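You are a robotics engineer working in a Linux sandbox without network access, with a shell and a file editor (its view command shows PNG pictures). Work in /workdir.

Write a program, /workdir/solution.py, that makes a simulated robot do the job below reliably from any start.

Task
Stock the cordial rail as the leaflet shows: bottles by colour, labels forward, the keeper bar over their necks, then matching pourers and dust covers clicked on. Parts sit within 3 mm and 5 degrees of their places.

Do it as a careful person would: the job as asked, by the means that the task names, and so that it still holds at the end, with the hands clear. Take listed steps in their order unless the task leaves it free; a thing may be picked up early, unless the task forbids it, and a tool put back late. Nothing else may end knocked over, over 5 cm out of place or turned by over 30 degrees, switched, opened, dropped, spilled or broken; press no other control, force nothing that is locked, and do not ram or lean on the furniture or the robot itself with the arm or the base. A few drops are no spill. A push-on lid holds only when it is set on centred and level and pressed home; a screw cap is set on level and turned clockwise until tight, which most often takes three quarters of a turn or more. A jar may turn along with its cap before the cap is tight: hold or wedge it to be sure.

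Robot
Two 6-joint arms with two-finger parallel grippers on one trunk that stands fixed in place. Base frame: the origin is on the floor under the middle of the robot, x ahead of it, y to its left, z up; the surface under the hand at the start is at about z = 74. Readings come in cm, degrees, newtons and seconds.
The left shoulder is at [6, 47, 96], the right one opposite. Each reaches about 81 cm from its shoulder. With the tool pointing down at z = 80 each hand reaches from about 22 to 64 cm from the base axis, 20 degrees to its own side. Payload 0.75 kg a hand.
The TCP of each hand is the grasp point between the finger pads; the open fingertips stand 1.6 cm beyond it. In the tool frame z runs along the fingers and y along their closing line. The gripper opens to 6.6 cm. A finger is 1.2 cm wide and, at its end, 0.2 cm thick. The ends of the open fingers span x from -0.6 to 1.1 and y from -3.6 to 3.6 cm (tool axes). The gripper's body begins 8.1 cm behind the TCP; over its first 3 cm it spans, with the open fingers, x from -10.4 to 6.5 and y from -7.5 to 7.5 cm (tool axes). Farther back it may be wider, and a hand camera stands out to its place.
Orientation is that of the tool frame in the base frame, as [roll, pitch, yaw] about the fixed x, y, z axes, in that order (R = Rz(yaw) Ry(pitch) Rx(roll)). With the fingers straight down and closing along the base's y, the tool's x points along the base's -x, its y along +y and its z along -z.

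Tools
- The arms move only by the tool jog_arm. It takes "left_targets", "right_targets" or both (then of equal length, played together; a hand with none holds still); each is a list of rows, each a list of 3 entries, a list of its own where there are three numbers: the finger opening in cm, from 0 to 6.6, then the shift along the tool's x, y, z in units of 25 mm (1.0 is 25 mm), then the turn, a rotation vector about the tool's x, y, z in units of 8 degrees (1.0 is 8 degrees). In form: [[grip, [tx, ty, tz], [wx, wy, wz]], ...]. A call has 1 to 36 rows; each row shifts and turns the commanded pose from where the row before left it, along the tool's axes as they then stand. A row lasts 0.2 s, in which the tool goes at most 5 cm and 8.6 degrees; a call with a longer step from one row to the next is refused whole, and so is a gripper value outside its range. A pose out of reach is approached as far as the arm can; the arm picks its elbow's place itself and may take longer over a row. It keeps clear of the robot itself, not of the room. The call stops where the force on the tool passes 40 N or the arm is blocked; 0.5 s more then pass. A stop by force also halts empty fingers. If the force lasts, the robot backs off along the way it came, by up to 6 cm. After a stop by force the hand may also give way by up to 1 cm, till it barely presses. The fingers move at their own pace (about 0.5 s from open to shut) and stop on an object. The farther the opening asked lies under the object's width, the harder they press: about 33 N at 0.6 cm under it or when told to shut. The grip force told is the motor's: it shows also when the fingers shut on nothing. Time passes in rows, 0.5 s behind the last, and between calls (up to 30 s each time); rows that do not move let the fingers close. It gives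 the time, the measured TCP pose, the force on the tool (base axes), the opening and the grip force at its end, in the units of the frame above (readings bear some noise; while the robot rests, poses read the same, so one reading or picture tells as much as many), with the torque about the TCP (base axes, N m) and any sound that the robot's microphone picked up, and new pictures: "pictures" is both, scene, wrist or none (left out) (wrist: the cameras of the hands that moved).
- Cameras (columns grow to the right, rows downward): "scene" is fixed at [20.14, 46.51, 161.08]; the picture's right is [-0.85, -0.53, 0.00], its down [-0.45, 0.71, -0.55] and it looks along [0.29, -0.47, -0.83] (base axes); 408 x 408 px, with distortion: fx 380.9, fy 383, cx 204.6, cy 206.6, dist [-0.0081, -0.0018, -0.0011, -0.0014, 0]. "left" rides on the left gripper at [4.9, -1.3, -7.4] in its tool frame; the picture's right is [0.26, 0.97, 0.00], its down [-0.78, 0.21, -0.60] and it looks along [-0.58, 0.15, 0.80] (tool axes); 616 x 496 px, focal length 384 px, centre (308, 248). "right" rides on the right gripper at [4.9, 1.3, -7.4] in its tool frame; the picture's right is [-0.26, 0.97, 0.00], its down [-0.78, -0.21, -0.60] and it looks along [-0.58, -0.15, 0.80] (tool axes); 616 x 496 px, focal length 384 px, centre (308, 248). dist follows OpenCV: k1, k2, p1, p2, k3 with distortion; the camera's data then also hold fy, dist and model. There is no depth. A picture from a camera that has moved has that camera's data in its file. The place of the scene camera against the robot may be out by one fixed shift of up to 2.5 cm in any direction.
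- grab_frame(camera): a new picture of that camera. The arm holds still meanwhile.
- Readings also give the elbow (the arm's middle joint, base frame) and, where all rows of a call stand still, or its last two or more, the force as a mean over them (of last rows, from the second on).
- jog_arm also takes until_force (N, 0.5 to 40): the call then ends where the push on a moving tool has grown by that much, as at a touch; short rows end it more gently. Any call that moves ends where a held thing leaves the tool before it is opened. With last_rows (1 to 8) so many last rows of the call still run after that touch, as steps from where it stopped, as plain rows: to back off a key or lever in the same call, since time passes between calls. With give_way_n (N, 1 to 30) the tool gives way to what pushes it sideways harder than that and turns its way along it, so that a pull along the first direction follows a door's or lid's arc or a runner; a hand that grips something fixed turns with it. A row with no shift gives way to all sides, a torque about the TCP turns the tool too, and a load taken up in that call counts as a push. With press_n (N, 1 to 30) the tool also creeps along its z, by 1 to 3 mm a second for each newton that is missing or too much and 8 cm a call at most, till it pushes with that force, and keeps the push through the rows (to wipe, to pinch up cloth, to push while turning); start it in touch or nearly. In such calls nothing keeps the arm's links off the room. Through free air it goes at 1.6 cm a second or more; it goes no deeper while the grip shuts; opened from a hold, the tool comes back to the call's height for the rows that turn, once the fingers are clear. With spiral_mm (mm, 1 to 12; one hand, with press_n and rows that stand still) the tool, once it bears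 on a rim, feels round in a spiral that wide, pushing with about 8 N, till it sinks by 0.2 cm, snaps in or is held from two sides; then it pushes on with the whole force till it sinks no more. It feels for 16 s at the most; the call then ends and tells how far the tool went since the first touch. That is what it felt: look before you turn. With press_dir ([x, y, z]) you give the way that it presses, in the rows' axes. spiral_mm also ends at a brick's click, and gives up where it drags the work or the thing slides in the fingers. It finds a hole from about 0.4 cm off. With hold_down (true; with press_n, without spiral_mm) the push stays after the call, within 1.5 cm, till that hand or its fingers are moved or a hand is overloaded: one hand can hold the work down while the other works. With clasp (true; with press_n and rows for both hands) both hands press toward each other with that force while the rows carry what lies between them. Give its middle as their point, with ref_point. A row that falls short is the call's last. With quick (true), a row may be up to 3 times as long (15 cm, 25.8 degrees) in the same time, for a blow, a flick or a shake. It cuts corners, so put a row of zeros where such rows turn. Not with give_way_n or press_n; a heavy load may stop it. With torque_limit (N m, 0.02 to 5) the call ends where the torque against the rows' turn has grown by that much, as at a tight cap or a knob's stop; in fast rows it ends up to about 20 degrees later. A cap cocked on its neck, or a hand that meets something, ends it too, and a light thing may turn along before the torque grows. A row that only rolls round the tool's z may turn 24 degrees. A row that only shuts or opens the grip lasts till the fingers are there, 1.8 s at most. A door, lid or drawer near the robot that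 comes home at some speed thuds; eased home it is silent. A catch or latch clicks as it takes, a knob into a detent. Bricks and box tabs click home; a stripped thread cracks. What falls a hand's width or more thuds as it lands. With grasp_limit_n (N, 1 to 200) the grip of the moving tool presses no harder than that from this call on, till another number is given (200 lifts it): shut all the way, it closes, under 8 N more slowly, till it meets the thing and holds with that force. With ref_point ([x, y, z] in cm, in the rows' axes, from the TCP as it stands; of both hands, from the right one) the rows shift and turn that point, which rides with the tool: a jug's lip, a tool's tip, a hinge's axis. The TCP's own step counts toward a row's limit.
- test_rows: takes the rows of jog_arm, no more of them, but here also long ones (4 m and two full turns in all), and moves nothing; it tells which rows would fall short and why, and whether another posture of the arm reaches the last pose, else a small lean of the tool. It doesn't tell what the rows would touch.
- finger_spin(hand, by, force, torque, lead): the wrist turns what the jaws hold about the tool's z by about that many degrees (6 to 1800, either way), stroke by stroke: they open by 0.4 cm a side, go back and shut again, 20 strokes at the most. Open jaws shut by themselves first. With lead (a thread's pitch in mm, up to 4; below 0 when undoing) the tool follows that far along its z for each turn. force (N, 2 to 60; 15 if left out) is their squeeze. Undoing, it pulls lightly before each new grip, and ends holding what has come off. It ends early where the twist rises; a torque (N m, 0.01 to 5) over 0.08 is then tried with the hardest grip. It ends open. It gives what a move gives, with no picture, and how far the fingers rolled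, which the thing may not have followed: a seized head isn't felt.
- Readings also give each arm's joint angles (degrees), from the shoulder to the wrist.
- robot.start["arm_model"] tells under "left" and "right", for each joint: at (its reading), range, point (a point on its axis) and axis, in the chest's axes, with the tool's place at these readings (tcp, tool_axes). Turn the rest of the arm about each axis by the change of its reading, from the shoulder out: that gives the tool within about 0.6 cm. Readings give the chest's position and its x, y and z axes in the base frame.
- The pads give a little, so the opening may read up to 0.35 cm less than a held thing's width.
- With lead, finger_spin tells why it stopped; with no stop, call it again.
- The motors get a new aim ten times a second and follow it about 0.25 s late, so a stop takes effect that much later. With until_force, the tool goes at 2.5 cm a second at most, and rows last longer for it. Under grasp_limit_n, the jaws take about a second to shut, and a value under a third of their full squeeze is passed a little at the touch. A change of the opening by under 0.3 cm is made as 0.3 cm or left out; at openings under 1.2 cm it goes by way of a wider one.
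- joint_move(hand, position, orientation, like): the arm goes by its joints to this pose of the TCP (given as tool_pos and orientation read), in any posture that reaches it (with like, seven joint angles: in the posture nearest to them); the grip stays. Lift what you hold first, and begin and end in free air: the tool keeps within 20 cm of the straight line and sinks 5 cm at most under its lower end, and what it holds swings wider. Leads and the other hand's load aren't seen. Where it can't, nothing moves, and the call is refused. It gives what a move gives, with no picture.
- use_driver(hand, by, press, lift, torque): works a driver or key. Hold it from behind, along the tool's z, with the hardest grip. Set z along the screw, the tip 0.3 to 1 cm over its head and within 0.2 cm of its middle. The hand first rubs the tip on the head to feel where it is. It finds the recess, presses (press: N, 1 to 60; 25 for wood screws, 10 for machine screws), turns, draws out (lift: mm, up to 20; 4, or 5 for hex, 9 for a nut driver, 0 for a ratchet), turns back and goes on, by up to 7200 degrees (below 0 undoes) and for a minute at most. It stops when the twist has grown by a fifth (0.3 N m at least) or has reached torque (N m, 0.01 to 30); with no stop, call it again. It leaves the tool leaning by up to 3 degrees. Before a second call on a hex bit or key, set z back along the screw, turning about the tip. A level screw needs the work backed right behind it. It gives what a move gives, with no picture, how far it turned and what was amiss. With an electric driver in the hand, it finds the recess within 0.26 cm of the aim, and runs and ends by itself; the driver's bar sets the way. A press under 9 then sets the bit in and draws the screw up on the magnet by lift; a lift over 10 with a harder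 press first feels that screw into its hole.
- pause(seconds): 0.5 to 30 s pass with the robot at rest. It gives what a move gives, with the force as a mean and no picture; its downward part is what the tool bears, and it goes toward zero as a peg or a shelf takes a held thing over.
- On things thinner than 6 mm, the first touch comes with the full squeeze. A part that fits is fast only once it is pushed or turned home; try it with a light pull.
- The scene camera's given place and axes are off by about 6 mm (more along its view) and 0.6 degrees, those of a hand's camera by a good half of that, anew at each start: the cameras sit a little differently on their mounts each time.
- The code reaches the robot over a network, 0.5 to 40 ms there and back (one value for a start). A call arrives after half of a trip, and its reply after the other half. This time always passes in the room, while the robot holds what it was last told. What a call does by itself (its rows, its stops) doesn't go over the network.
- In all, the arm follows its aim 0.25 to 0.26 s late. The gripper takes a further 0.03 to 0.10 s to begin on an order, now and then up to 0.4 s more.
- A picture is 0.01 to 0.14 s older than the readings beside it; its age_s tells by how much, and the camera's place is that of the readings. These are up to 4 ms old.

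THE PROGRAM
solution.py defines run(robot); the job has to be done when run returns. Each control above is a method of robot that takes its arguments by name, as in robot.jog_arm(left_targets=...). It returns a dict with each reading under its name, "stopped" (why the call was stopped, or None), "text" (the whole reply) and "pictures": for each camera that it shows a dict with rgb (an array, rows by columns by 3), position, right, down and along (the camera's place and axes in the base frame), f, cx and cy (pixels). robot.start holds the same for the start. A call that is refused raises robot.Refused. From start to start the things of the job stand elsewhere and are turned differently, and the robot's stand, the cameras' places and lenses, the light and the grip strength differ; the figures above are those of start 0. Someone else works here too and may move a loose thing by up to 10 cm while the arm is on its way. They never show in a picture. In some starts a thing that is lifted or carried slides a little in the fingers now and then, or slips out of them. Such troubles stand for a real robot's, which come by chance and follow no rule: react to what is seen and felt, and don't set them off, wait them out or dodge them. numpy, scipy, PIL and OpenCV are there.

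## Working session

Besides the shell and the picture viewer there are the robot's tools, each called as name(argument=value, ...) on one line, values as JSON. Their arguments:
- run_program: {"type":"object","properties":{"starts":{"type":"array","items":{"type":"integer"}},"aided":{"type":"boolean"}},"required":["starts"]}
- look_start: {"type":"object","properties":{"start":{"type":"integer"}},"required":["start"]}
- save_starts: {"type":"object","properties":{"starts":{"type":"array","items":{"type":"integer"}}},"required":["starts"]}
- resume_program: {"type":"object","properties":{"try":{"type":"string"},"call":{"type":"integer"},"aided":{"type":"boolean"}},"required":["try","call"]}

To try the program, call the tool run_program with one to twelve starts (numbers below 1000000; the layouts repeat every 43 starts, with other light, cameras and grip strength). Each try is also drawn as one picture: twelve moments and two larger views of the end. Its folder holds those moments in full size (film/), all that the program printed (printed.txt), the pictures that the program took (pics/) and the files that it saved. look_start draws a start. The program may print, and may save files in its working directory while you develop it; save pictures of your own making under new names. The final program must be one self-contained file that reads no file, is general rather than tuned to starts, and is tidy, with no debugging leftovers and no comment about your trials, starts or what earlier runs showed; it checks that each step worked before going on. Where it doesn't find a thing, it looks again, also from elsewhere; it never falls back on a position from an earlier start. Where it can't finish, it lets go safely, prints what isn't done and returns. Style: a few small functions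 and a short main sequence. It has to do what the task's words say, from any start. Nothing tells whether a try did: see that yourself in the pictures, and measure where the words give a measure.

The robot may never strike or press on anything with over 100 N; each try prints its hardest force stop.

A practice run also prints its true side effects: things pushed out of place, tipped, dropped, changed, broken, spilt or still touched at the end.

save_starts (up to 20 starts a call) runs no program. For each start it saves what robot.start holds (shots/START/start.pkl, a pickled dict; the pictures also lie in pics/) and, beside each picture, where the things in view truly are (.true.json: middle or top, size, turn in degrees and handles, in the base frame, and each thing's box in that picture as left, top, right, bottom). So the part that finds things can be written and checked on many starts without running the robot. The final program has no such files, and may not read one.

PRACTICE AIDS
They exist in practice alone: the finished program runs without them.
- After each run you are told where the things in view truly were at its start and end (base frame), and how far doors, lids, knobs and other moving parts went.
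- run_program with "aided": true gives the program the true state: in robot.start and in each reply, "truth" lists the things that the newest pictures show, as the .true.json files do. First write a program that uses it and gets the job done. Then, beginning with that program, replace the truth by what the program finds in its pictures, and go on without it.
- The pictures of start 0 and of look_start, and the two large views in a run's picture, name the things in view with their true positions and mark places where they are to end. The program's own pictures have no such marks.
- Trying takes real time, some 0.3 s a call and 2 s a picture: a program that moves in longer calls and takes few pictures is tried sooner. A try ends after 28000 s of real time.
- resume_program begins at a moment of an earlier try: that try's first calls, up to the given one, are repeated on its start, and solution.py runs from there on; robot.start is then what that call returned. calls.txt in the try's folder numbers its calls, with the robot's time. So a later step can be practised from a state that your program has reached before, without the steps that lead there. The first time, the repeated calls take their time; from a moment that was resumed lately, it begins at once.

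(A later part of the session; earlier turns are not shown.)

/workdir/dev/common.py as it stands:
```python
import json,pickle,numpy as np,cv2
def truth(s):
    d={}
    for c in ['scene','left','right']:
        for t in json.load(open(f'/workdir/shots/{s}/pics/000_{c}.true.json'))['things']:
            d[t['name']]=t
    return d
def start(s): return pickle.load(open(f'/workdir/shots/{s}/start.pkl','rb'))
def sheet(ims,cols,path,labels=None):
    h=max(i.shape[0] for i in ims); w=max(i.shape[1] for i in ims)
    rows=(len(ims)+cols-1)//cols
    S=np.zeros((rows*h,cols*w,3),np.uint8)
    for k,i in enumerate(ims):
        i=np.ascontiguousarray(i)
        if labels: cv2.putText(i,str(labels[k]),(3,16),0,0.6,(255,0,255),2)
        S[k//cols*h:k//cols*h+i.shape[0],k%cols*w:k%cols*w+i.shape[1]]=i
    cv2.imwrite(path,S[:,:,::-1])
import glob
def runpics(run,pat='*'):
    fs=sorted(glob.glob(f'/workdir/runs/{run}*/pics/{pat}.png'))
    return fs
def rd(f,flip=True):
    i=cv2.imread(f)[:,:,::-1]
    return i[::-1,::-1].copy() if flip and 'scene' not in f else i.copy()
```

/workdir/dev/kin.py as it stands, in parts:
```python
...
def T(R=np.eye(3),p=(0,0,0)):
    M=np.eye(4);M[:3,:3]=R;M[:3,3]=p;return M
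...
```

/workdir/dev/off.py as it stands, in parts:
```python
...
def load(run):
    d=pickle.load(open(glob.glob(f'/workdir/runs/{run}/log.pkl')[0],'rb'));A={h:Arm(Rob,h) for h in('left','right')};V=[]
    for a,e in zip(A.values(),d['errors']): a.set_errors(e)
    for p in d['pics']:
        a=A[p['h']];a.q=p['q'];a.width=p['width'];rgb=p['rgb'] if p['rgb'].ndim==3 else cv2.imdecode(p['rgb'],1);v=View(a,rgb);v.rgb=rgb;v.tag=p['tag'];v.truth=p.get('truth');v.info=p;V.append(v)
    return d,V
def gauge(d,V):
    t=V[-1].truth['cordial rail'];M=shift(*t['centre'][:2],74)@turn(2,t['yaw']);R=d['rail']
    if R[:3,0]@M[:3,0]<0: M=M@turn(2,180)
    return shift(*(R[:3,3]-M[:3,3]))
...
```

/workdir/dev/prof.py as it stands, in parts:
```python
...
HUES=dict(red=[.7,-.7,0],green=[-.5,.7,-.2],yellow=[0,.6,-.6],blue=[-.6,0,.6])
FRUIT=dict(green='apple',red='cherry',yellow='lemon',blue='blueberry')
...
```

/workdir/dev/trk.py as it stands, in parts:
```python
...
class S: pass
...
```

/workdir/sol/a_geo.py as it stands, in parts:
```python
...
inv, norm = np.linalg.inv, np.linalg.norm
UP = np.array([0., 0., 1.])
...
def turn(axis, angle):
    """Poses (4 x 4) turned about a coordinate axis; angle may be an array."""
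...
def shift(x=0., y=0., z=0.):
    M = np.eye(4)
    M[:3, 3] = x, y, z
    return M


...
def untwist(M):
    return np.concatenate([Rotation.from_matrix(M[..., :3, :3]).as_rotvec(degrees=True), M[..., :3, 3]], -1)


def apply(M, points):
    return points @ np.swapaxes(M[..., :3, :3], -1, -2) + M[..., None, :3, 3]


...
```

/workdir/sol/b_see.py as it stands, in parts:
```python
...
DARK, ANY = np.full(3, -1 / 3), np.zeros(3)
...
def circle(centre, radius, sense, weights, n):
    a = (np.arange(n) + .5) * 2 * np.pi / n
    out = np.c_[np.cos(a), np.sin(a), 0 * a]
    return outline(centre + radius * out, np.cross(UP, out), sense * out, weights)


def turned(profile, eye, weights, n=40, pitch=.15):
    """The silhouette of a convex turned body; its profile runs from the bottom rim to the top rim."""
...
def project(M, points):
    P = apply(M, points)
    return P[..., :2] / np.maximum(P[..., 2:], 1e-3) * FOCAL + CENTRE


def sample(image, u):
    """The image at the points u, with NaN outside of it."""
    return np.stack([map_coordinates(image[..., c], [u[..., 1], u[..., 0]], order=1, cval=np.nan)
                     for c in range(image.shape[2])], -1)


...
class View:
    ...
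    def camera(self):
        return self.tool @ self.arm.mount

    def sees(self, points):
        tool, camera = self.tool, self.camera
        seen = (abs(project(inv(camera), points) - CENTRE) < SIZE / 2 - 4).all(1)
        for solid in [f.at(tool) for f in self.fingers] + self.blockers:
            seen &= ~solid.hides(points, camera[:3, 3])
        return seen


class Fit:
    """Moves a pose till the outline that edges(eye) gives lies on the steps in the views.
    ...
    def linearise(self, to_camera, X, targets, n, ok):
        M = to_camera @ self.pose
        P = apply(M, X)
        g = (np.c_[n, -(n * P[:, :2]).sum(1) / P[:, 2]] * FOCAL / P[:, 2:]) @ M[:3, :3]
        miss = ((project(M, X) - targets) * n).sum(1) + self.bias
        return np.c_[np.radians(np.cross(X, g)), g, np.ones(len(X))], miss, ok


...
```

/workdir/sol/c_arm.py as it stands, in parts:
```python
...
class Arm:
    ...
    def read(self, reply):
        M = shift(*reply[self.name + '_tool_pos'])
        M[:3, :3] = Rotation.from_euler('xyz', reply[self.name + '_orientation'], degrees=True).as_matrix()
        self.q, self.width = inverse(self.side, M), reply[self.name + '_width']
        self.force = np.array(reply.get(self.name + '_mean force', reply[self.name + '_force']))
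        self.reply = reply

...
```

View /workdir/tmp/a.png

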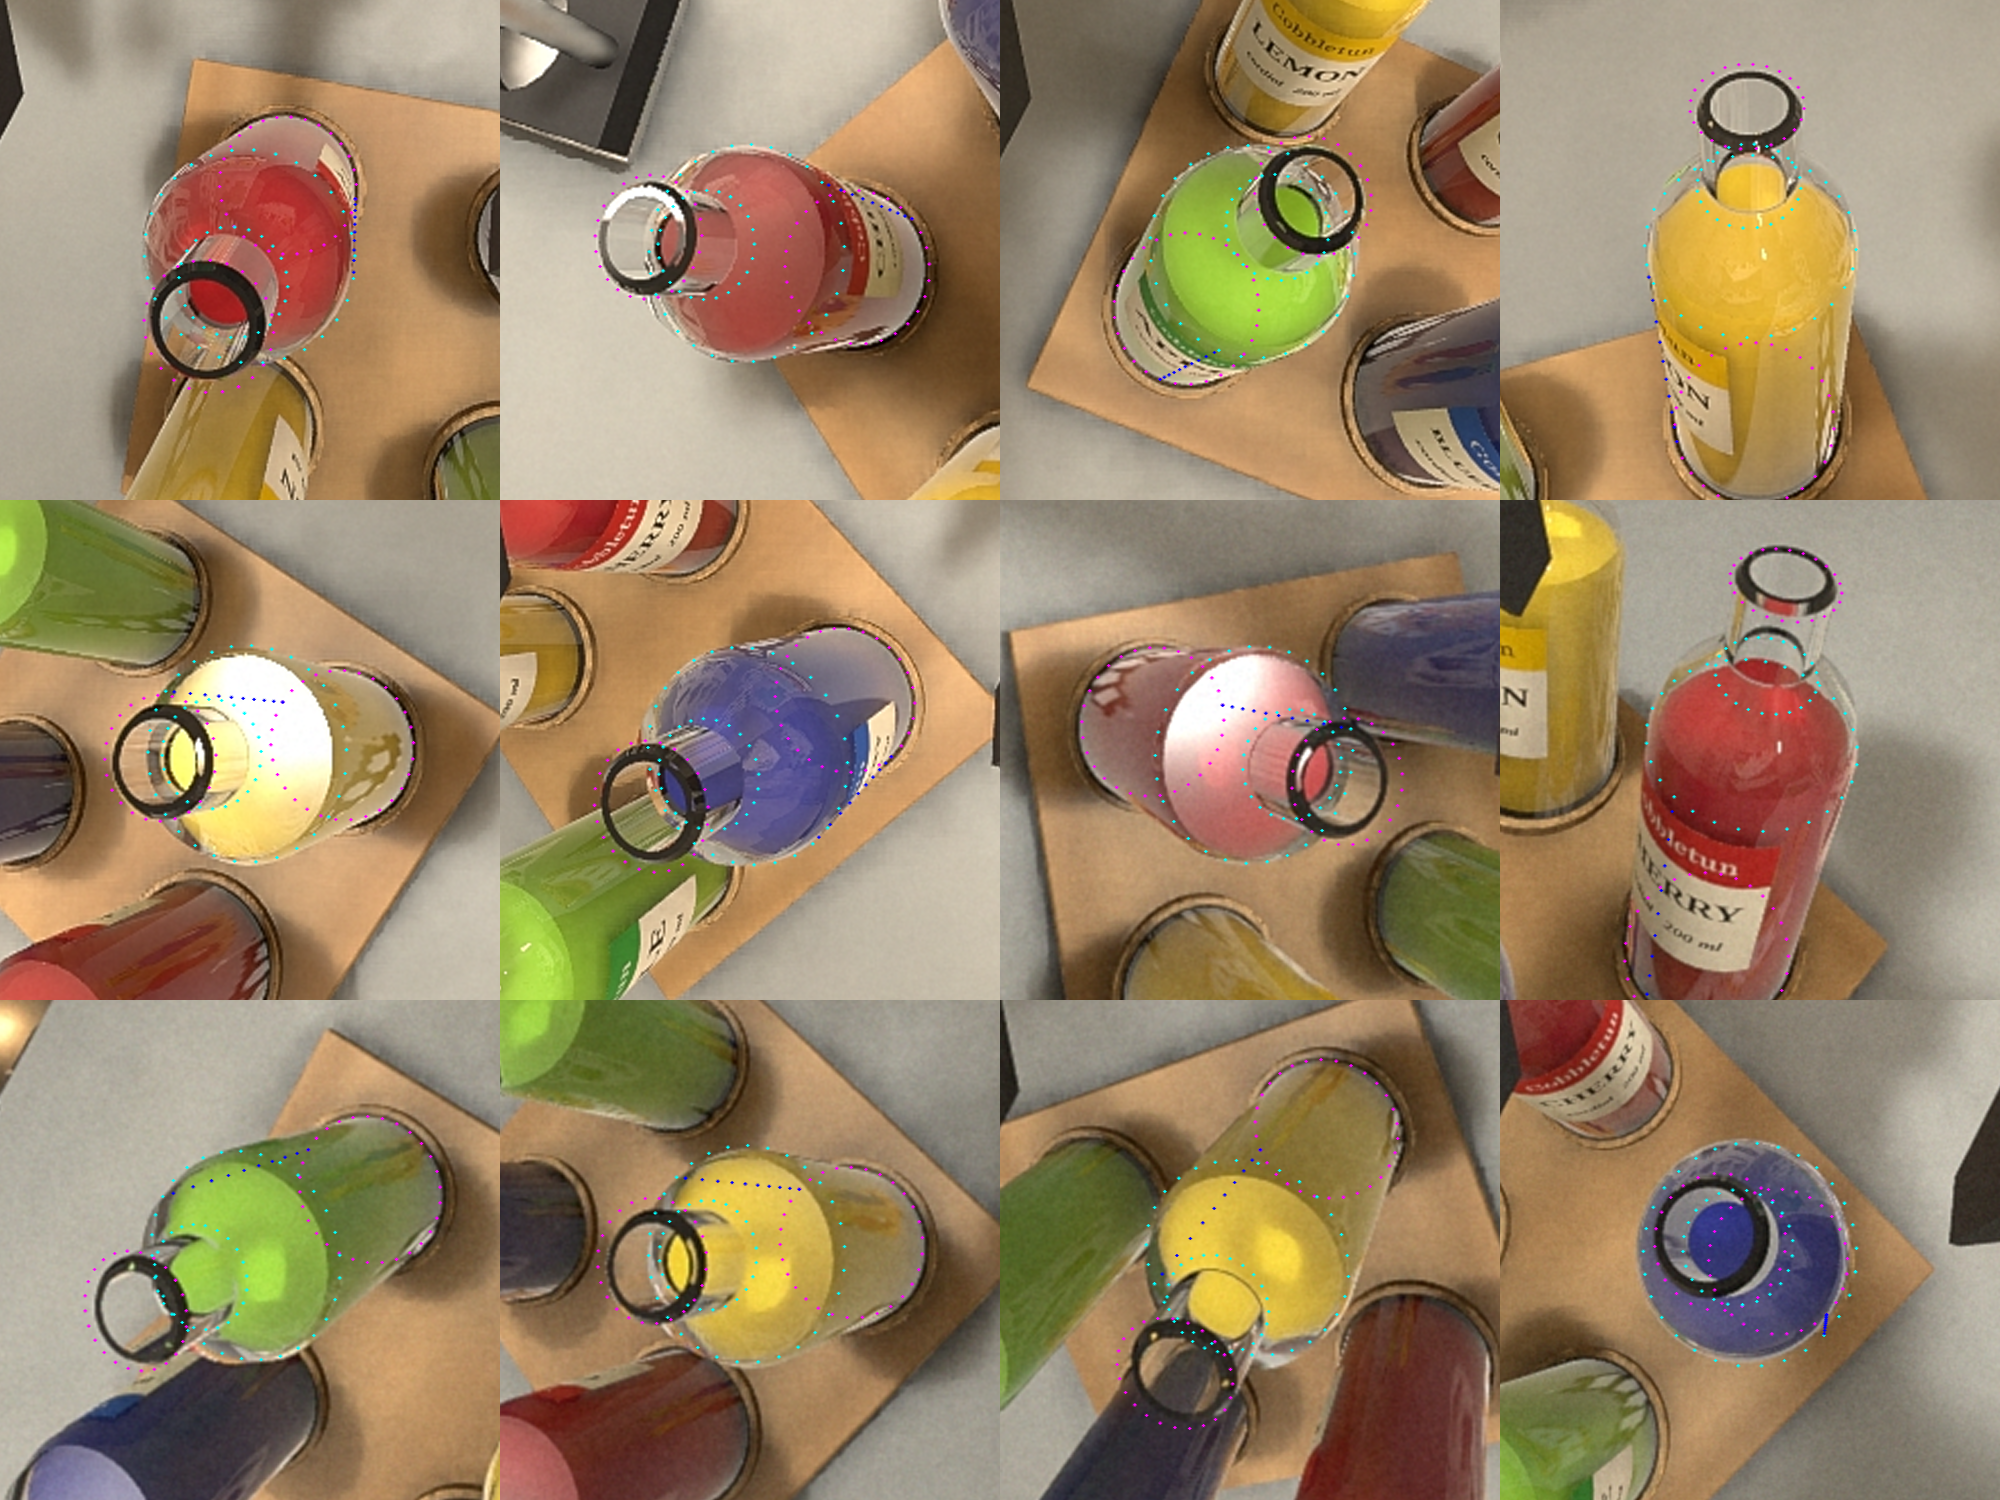

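```bash
cd /workdir/dev; cat > /tmp/v5.py <<'E'
__name__='x'
exec(open('prof.py').read())
ims=[];lab=[]
def lip(g): return lambda eye: np.vstack([turned([(g[0],g[1]),(g[2],14)],eye,DARK,40),circle([0,0,14],g[3],-1,DARK,30)])
items=[]
for d,V in D:
    G=gauge(d,V)
    for col in HUES:
        name=FRUIT[col]+' cordial bottle';vs=[v for v in V if v.tag==name];t=vs[0].truth[name]
        P=shift(*(np.array(t['centre'])+G[:3,3]))@turn(2,t['yaw'])@shift(z=-7)
        f=Fit(vs,lip([1.0,13.75,.85,.8]),P,[.01,.01,.01,.2,.2,.1],7);print(name,f.share,untwist(inv(P)@f.pose),f.bias);items.append((vs,f.pose))
        for v in V:
            if 'bottle' not in v.tag: continue
            a=np.radians(np.arange(-90,90,.5));z=np.arange(10,0,-.04)
            X=np.stack([2.41*np.sin(a)[None]+0*z[:,None],-2.41*np.cos(a)[None]+0*z[:,None],z[:,None]+0*a[None]],-1)
            e=(inv(P)@v.camera)[:3,3]
            if e[1]>-6 or abs(e[0])>-e[1]*1.2: continue
            im=np.nan_to_num(sample(v.rgb.astype(float),project(inv(v.camera)@f.pose,X.reshape(-1,3)))).reshape(len(z),len(a),3).astype(np.uint8).copy()
            if im.mean()<60: continue
            for k in range(0,360,20): im[:4,k]=255;im[-4:,k]=255
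            for k in range(0,250,25): im[k,:6]=255
            im[::3,180]=(255,0,255);ims.append(im);lab.append(col)
sheet(ims,4,'/workdir/tmp/a.png',lab)
def cost(g):
    c=0
    for vs,M in items:
        f=Fit(vs,lip(g),M,[.01,.01,.01,.2,.2,.01],3)
        J,miss,ok=(np.concatenate(a) for a in zip(*[f.linearise(*x) for x in f.found]));c+=np.mean(np.where(ok,1-np.exp(-miss**2/.8),1))+f.bias**2*.1
    return c/len(items)
g=np.array([1.0,13.75,.85,.8]);c=cost(g)
for st in(.05,.02):
    for j in list(range(len(g)))*2:
        for sg in(1,-1):
            while 1:
                n=g.copy();n[j]+=sg*st;k=cost(n)
                if k<c-1e-3: g,c=n,k
                else: break
    print(c,g)
E
python3 /tmp/v5.py
```

```text
cherry cordial bottle 0.6736111111111112 [-0.   -0.   -0.    0.04  0.07  0.1 ] 0.15349607360000994
apple cordial bottle 0.7569444444444444 [ 0.    0.    0.    0.04 -0.02  0.1 ] 0.22432547407190914
lemon cordial bottle 0.9027777777777778 [ 0.   -0.   -0.    0.05  0.04  0.07] 0.20741365135060089
blueberry cordial bottle 0.7430555555555556 [-0.   -0.   -0.   -0.01  0.03 -0.02] 0.12763604885689794
cherry cordial bottle 0.6180555555555556 [-0.   -0.   -0.    0.02  0.11  0.06] 0.22114873830108447
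apple cordial bottle 0.6621621621621622 [-0.    0.   -0.    0.01  0.05  0.07] 0.19194523979620506
lemon cordial bottle 0.8611111111111112 [ 0.    0.   -0.    0.09  0.07  0.  ] 0.37199592893551875
blueberry cordial bottle 0.6597222222222222 [-0.    0.    0.   -0.02  0.13  0.1 ] 0.06723208781291656
0.27986546259717143 [ 1.   13.75  0.9   0.75]
0.2771488409251744 [ 1.   13.77  0.9   0.75]
```

View /workdir/tmp/a.png

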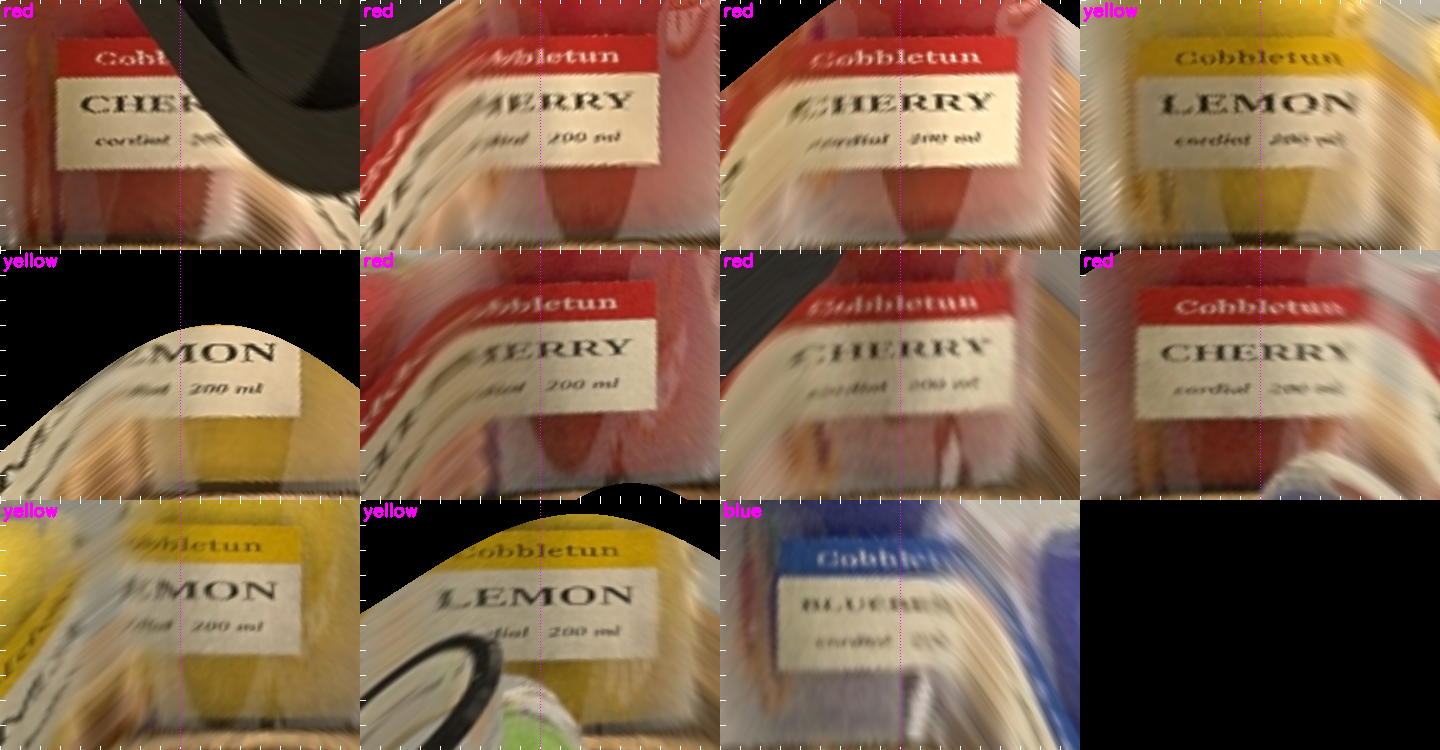

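```bash
cd /workdir/dev; df -h /workdir | tail -1; du -sh /workdir/runs; grep -n "bar" trk.py | head; cat > /tmp/v6.py <<'E'
exec(open('off.py').read())
d,V=load('017_start7');G=gauge(d,V);T=V[-1].truth
t=T['pourer board'];print(t,T['keeper bar'])
B=shift(*(np.array(t['centre'][:2])+G[:2,3]),74)@turn(2,t['yaw']+90)
print(inv(B)@np.r_[np.array(T['keeper bar']['centre'])+G[:3,3],1])
ims=[]
for z in(.8,2.5,2.8):
    xs=np.arange(-16,16,.035);ys=np.arange(10.5,-10.5,-.035);X=np.stack(np.broadcast_arrays(xs[None],ys[:,None],z),-1).reshape(-1,3);P=apply(B,X);S=[]
    for v in V[30:]:
        s=sample(v.rgb.astype(np.float32),project(inv(v.camera),P));s[~v.sees(P)]=np.nan;S.append(s.astype(np.float32))
    im=np.nan_to_num(np.nanmedian(S,0)).reshape(len(ys),len(xs),3).astype(np.uint8).copy()
    for x in range(-16,17):
        for y in range(-10,11): cv2.circle(im,(int((x+16)/.035+.5),int((10.5-y)/.035+.5)),2 if x%5==0 and y%5==0 else 1,(255,0,255),-1)
    ims.append(im)
ims.append(cv2.resize(V[47].rgb[::-1,::-1],None,fx=1.2,fy=1.2))
sheet(ims,2,'/workdir/tmp/a.png')
E
python3 /tmp/v6.py 2>&1 | grep -v Warn
```

```text
/dev/vda        252G  2.4G   79G   3% /
738M	/workdir/runs
36:def bar(g,eye):
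{'name': 'pourer board', 'centre': [47.0, -14.3, 75.4], 'size': [18.0, 30.0, 2.8], 'yaw': -96.0, 'tilt': 0, 'foot_top_z': [74.0, 76.8]} {'name': 'keeper bar', 'centre': [47.7, -7.8, 76.2], 'size': [29.4, 3.8, 0.5], 'yaw': -6.0, 'tilt': 0, 'foot_top_z': [76.0, 76.5]}
[0.02 6.54 2.2  1.  ]
```

View /workdir/tmp/a.png

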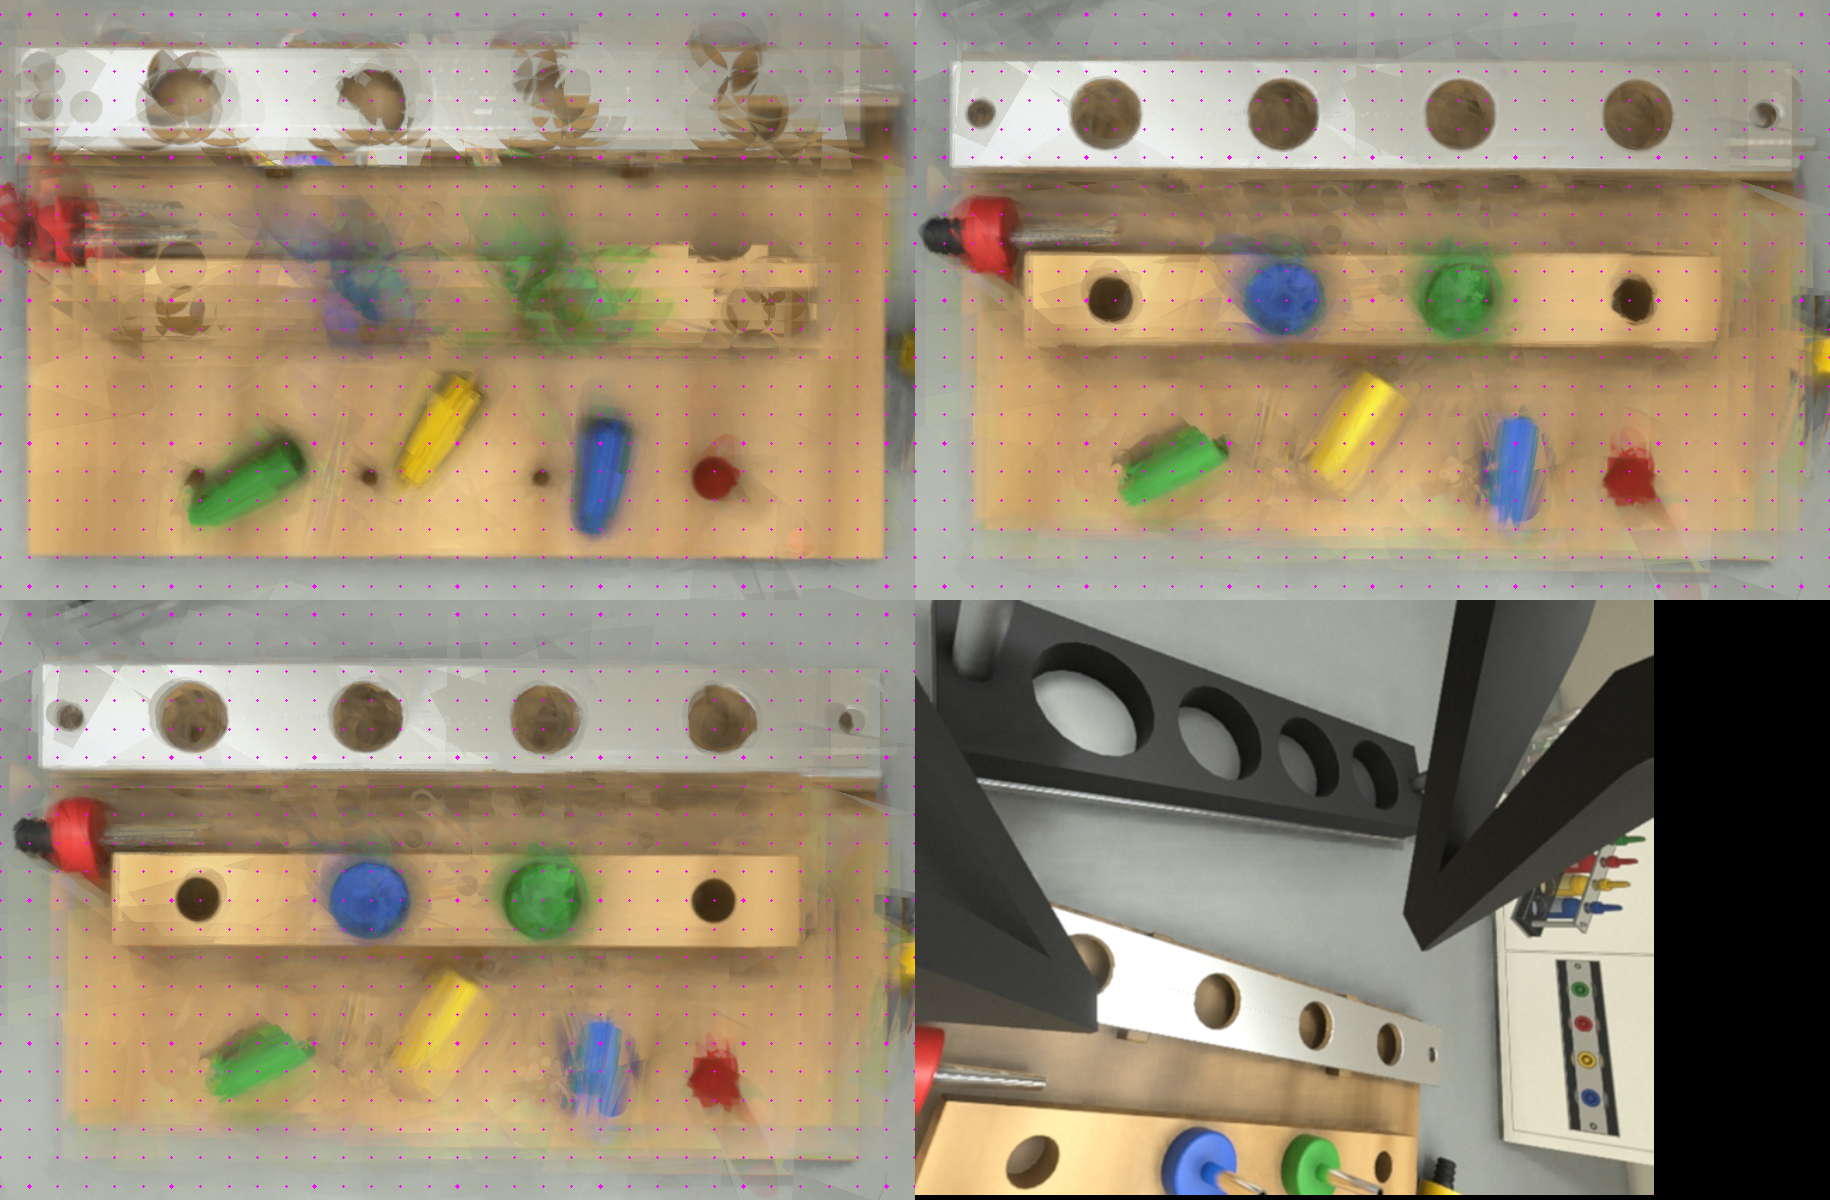

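```bash
cd /workdir/dev; sed -n 30,50p trk.py; cat > /tmp/v7.py <<'E'
exec(open('off.py').read())
import json
ims=[];lab=[]
for s in range(46):
    for c in('right',):
        T=json.load(open(f'/workdir/shots/{s}/pics/000_{c}.true.json'))['things']
        if sum('pourer' in t['name'] or 'cover' in t['name'] for t in T)<6: continue
        im=start(s)['pictures'][c]['rgb'];b=[t for t in T if t['name']=='pourer board']
        ims.append(cv2.resize(im[::-1,::-1][200:],None,fx=.6,fy=.6,interpolation=cv2.INTER_AREA));lab.append(s)
print(len(ims));sheet(ims[:35],5,'/workdir/tmp/a.png',lab)
E
python3 /tmp/v7.py 2>&1 | grep -v Warn
```

```text
        for z,z2 in((h,fl),(fl,h)):
            X,Tn,O=circle(c+[0,0,z],r,40);E.append((X,Tn,-O,np.linalg.norm((atz(X,eye,z2)-c)[:,:2],axis=1)<r-.25))
    for s in(-1,1):
        E.append((*seg([-lx,s*ly,h],[lx,s*ly,h],[0,s,0],40),np.full(40,s*eye[1]<ly-1)))
        E.append((*seg([s*lx,-ly,h],[s*lx,ly,h],[s,0,0],12),np.full(12,s*eye[0]<lx-1)))
    return [np.concatenate(e) for e in zip(*E)]
def bar(g,eye):
    th,r,p,r2,p2,lx,ly=g;E=[]
    for x,rr in[(k*p,r) for k in(-1.5,-.5,.5,1.5)]+[(-p2,r2),(p2,r2)]:
        X,Tn,O=circle([x,0,th/2],rr,30 if rr>1 else 16);E.append((X,Tn,-O,((eye-X)*O).sum(1)>0))
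    for s in(-1,1):
        E.append((*seg([-lx,s*ly,th/2],[lx,s*ly,th/2],[0,s,0],40),np.full(40,s*eye[1]<ly-1)))
        E.append((*seg([s*lx,-ly,th/2],[s*lx,ly,th/2],[s,0,0],8),np.full(8,s*eye[0]<lx-1)))
    return [np.concatenate(e) for e in zip(*E)]
def twist(x): return T(rv(x[:3]),x[3:6])
def fit(F,M,model,g,thr,Rs=(24,16,10,6,4,3,2,2),sig=(3,3,3,1,1,1),mask=None):
    # M: object->camera
    x=np.zeros(7);sig=tuple(sig)+(.3,)
    for R in Rs:
        Mx=M@twist(x);X,Tn,O,vis=model(g,inv(Mx)[:3,3]);u,n=normals(Mx,X,Tn,O)
        d,ok=search(F,u,n,R,thr);ok&=vis;tg=u+n*d[:,None]
46
```

View /workdir/tmp/a.png

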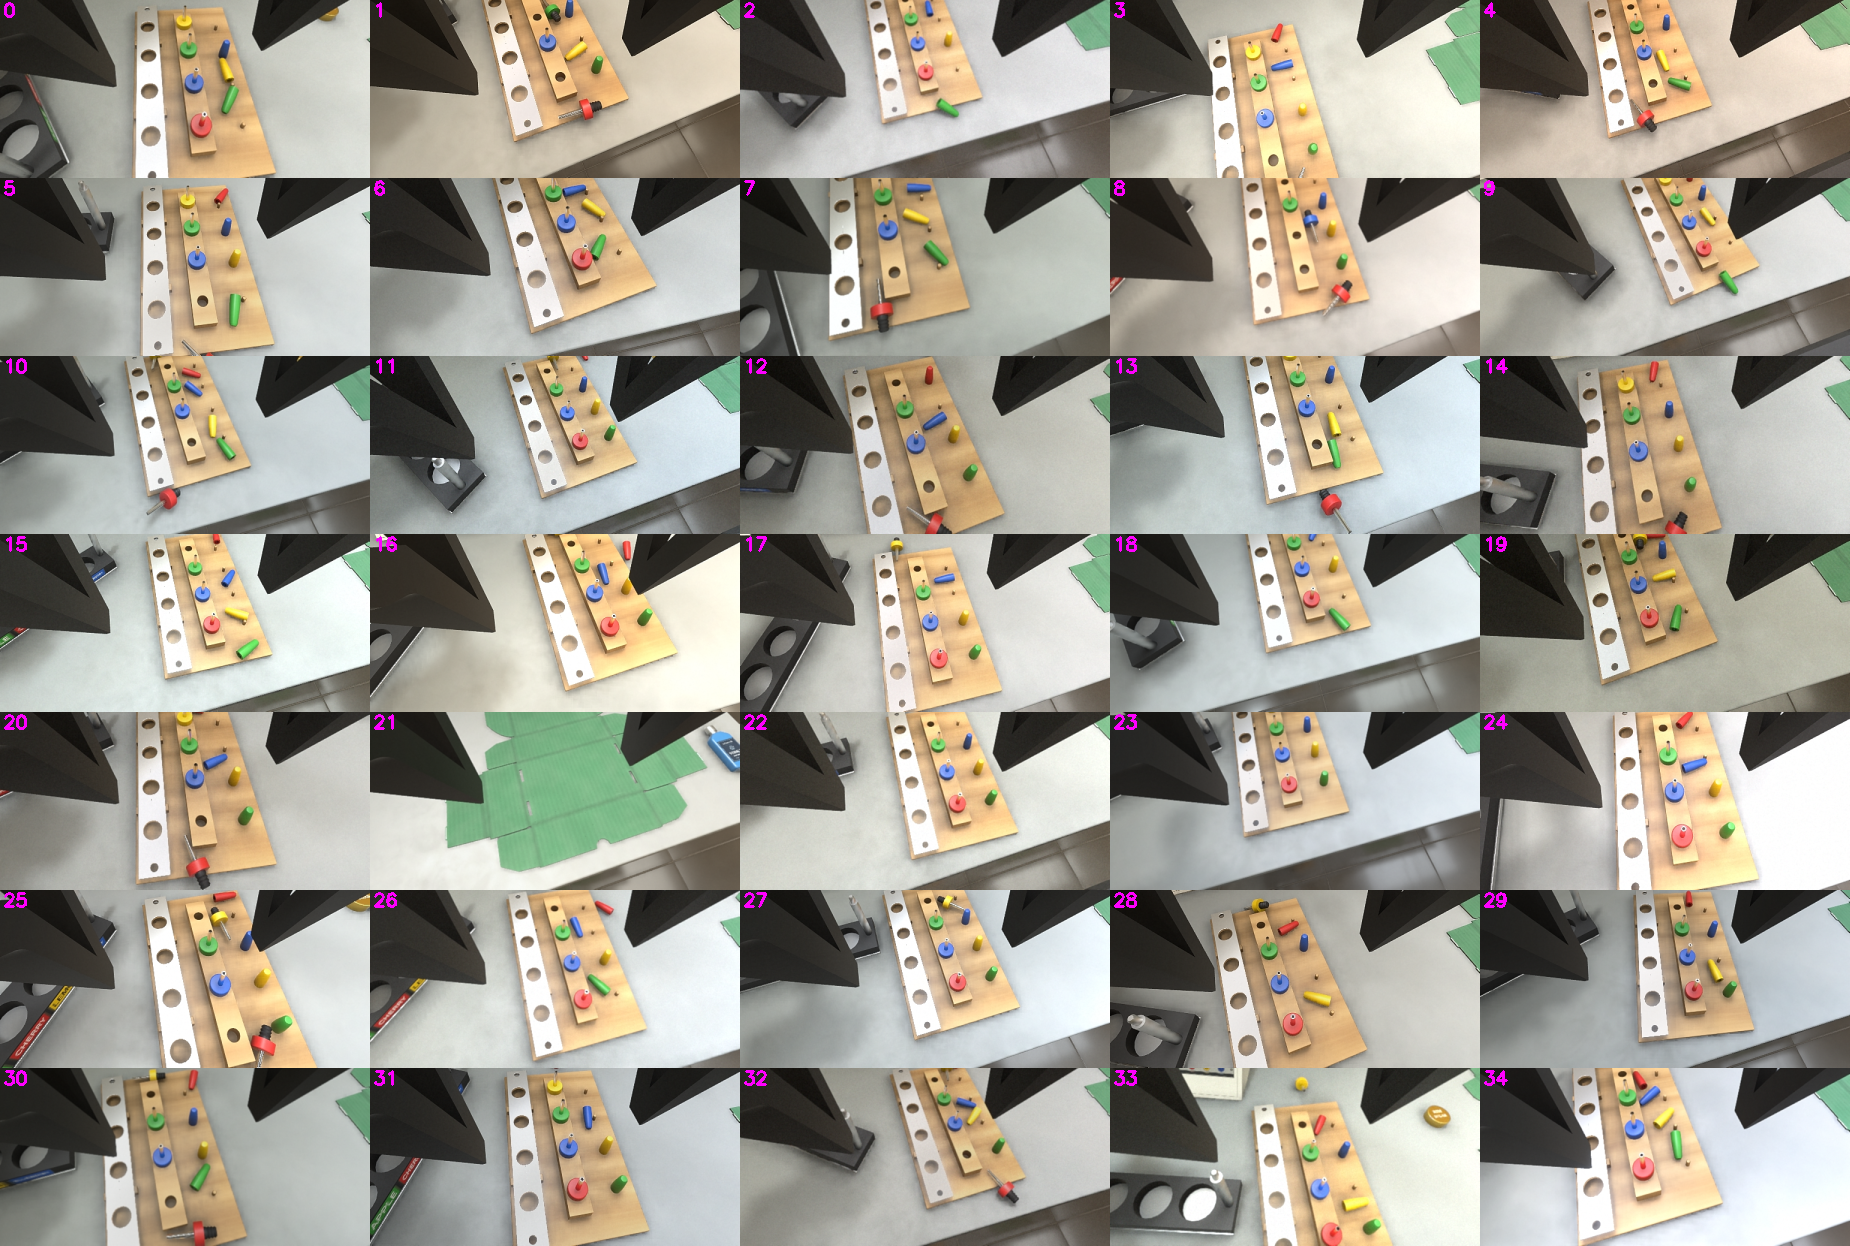

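```bash
cd /workdir/dev; cat > /tmp/v8.py <<'E'
exec(open('off.py').read())
SHADES = dict(red=(-20, 14, .45), yellow=(41, 66, .58), green=(75, 150, .33), blue=(200, 260, .3), wood=(18, 48, .25))
def shades(image):
    top, low = image.max(2), image.min(2)
    grey = np.median(image[(top > 90) & (top < 250) & (low > .75 * top)], 0)
    hue, purity, value = cv2.split(cv2.cvtColor(image * (grey.mean() / grey).astype(np.float32), cv2.COLOR_RGB2HSV))
    return {name: ((hue - a) % 360 < b - a) & (purity > s) & (value > 30) for name, (a, b, s) in SHADES.items()}
ims=[]
L=[start(s)['pictures']['right']['rgb'][::-1,::-1][200:,150:520] for s in (1,3,8,12,13,16,19,24,25,34)]
for r in('017_start1','017_start7'):
    d,V=load(r);L+=[V[i].rgb[::-1,::-1][200:,150:520] if 0 else cv2.resize(V[i].rgb[::-1,::-1],None,fx=.6,fy=.6) for i in(22,26,28,32,38)]
for im in L:
    m=shades(cv2.GaussianBlur(im.astype(np.float32),(0,0),.6));o=np.zeros_like(im)
    for k,c in dict(wood=(90,70,50),red=(255,0,0),yellow=(255,255,0),green=(0,255,0),blue=(0,80,255)).items(): o[m[k]]=c
    ims.append(o)
sheet(ims,5,'/workdir/tmp/a.png')
E
python3 /tmp/v8.py 2>&1 | grep -v Warn
```

```text
(no output)
```

View /workdir/tmp/a.png

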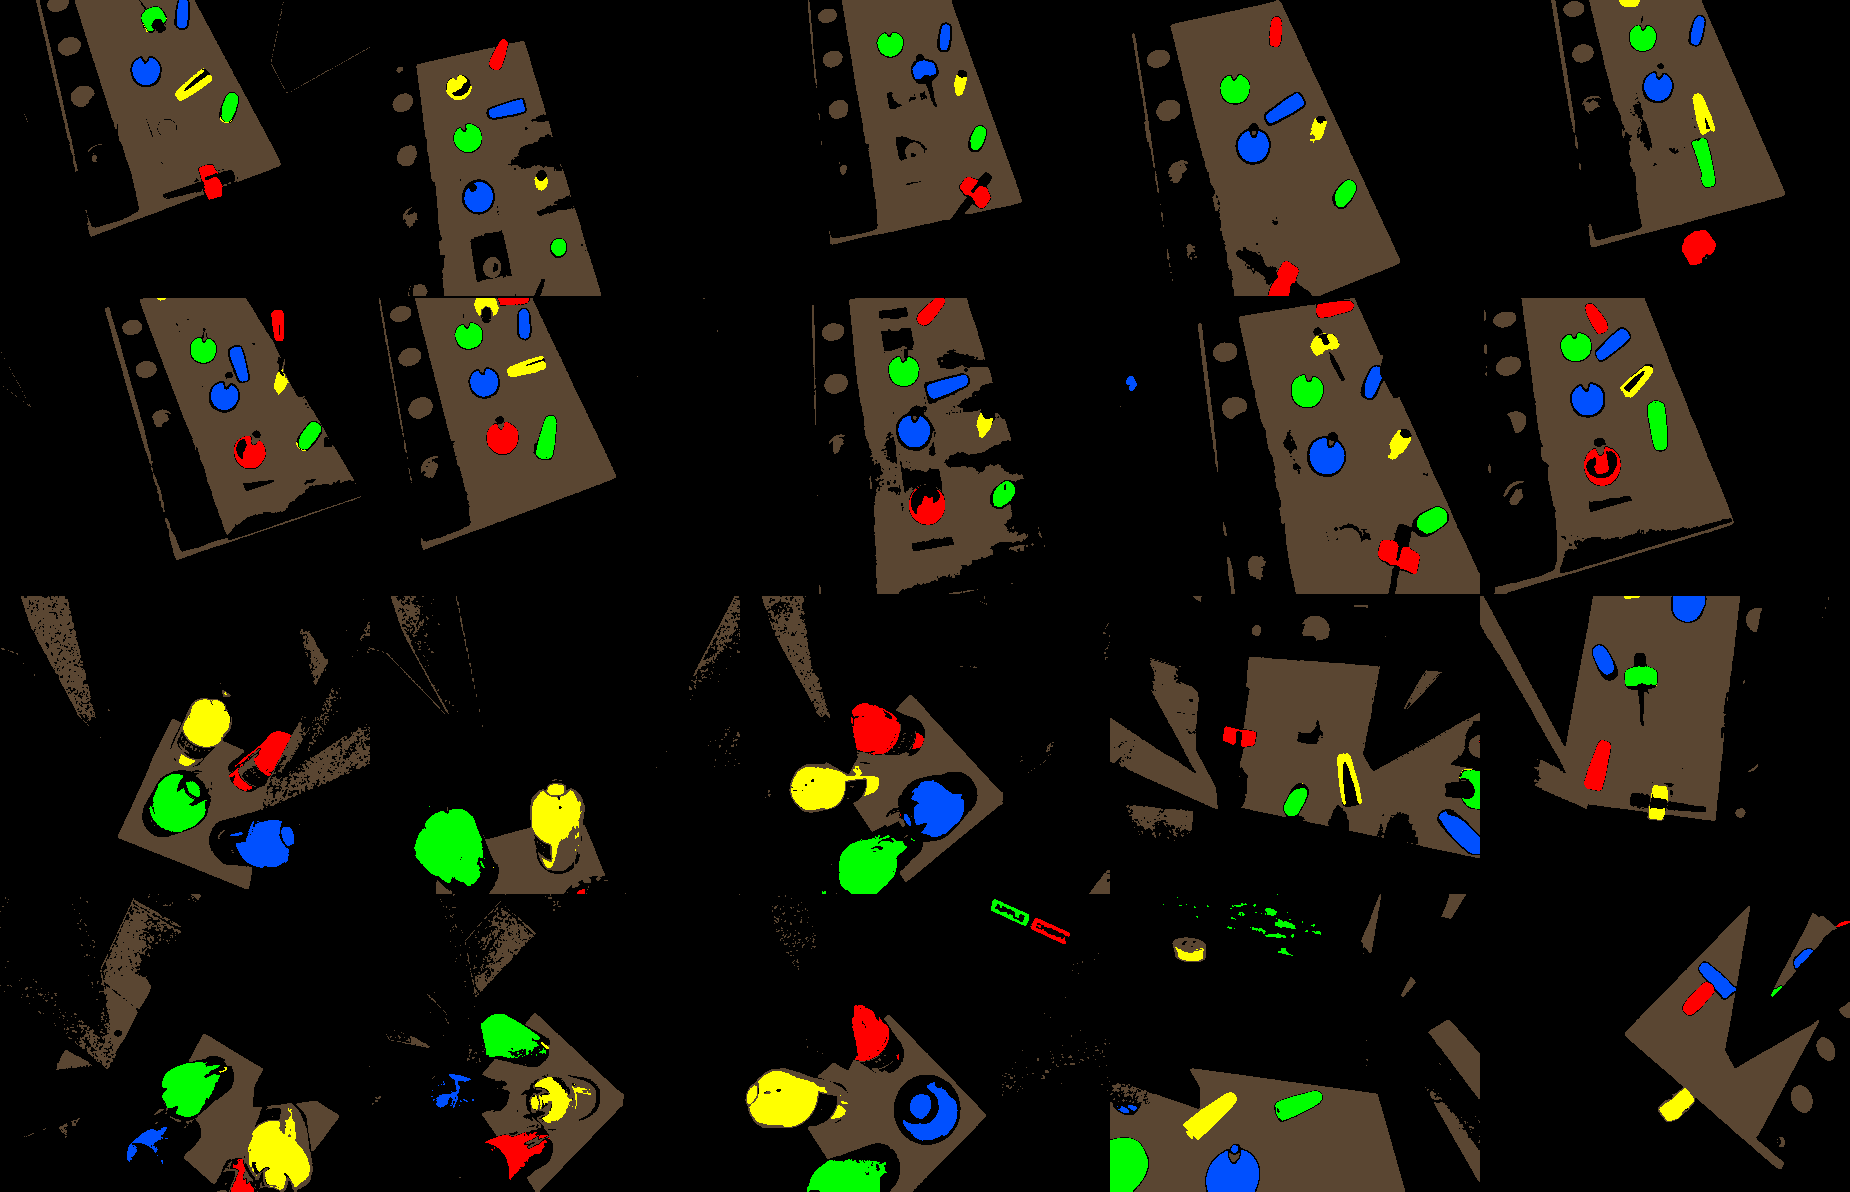

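```bash
cd /workdir/dev; cat > /tmp/v9.py <<'E'
exec(open('off.py').read())
ims=[];lab=[]
def side(v,P,w,z0,z1,cell=.0125):
    e=v.camera[:3,3]-P;t=np.array([-e[1],e[0],0]);t/=norm(t)
    xs=np.arange(-w,w,cell);zs=np.arange(z1,z0,-cell);X=P+xs[None,:,None]*t+zs[:,None,None]*UP
    im=np.nan_to_num(sample(v.rgb.astype(float),project(inv(v.camera),X.reshape(-1,3)))).reshape(len(zs),len(xs),3).astype(np.uint8).copy()
    for x in np.arange(-int(w),int(w)+.1,.5):
        for z in np.arange(z0,z1,.5): cv2.circle(im,(int((x+w)/cell),int((z1-z)/cell)),2 if x%1==0 and z%1==0 else 1,(255,0,255),-1)
    return im,np.degrees(np.arctan2(e[2]-13,norm(e[:2]))),norm(e-13*UP)
C=[];B=[]
for r in('017_start1','017_start7'):
    d,V=load(r);G=gauge(d,V)
    for v in V:
        for s in(-1,1):
            P=(d['rail']@[s*13.7,0,0,1])[:3]
            if v.sees(P+np.outer([11,14.5],UP)).all(): C.append(side(v,P,1.5,10,15))
        for k,t in v.truth.items():
            if 'cordial bottle' in k and v.arm.name=='left':
                P=np.array(t['centre'])+G[:3,3]-7*UP
                if v.sees(P+np.outer([9,14.5],UP)).all(): B.append(side(v,P,3,8,15,.0175))
C.sort(key=lambda c:c[2]/np.cos(np.radians(c[1]))**2);B.sort(key=lambda c:c[2]/np.cos(np.radians(c[1]))**2)
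A=C[:5]+B[:5];sheet([a[0] for a in A],5,'/workdir/tmp/a.png',[f'{a[1]:.0f}deg {a[2]:.0f}' for a in A])
E
python3 /tmp/v9.py 2>&1 | grep -v Warn
```

```text
(no output)
```

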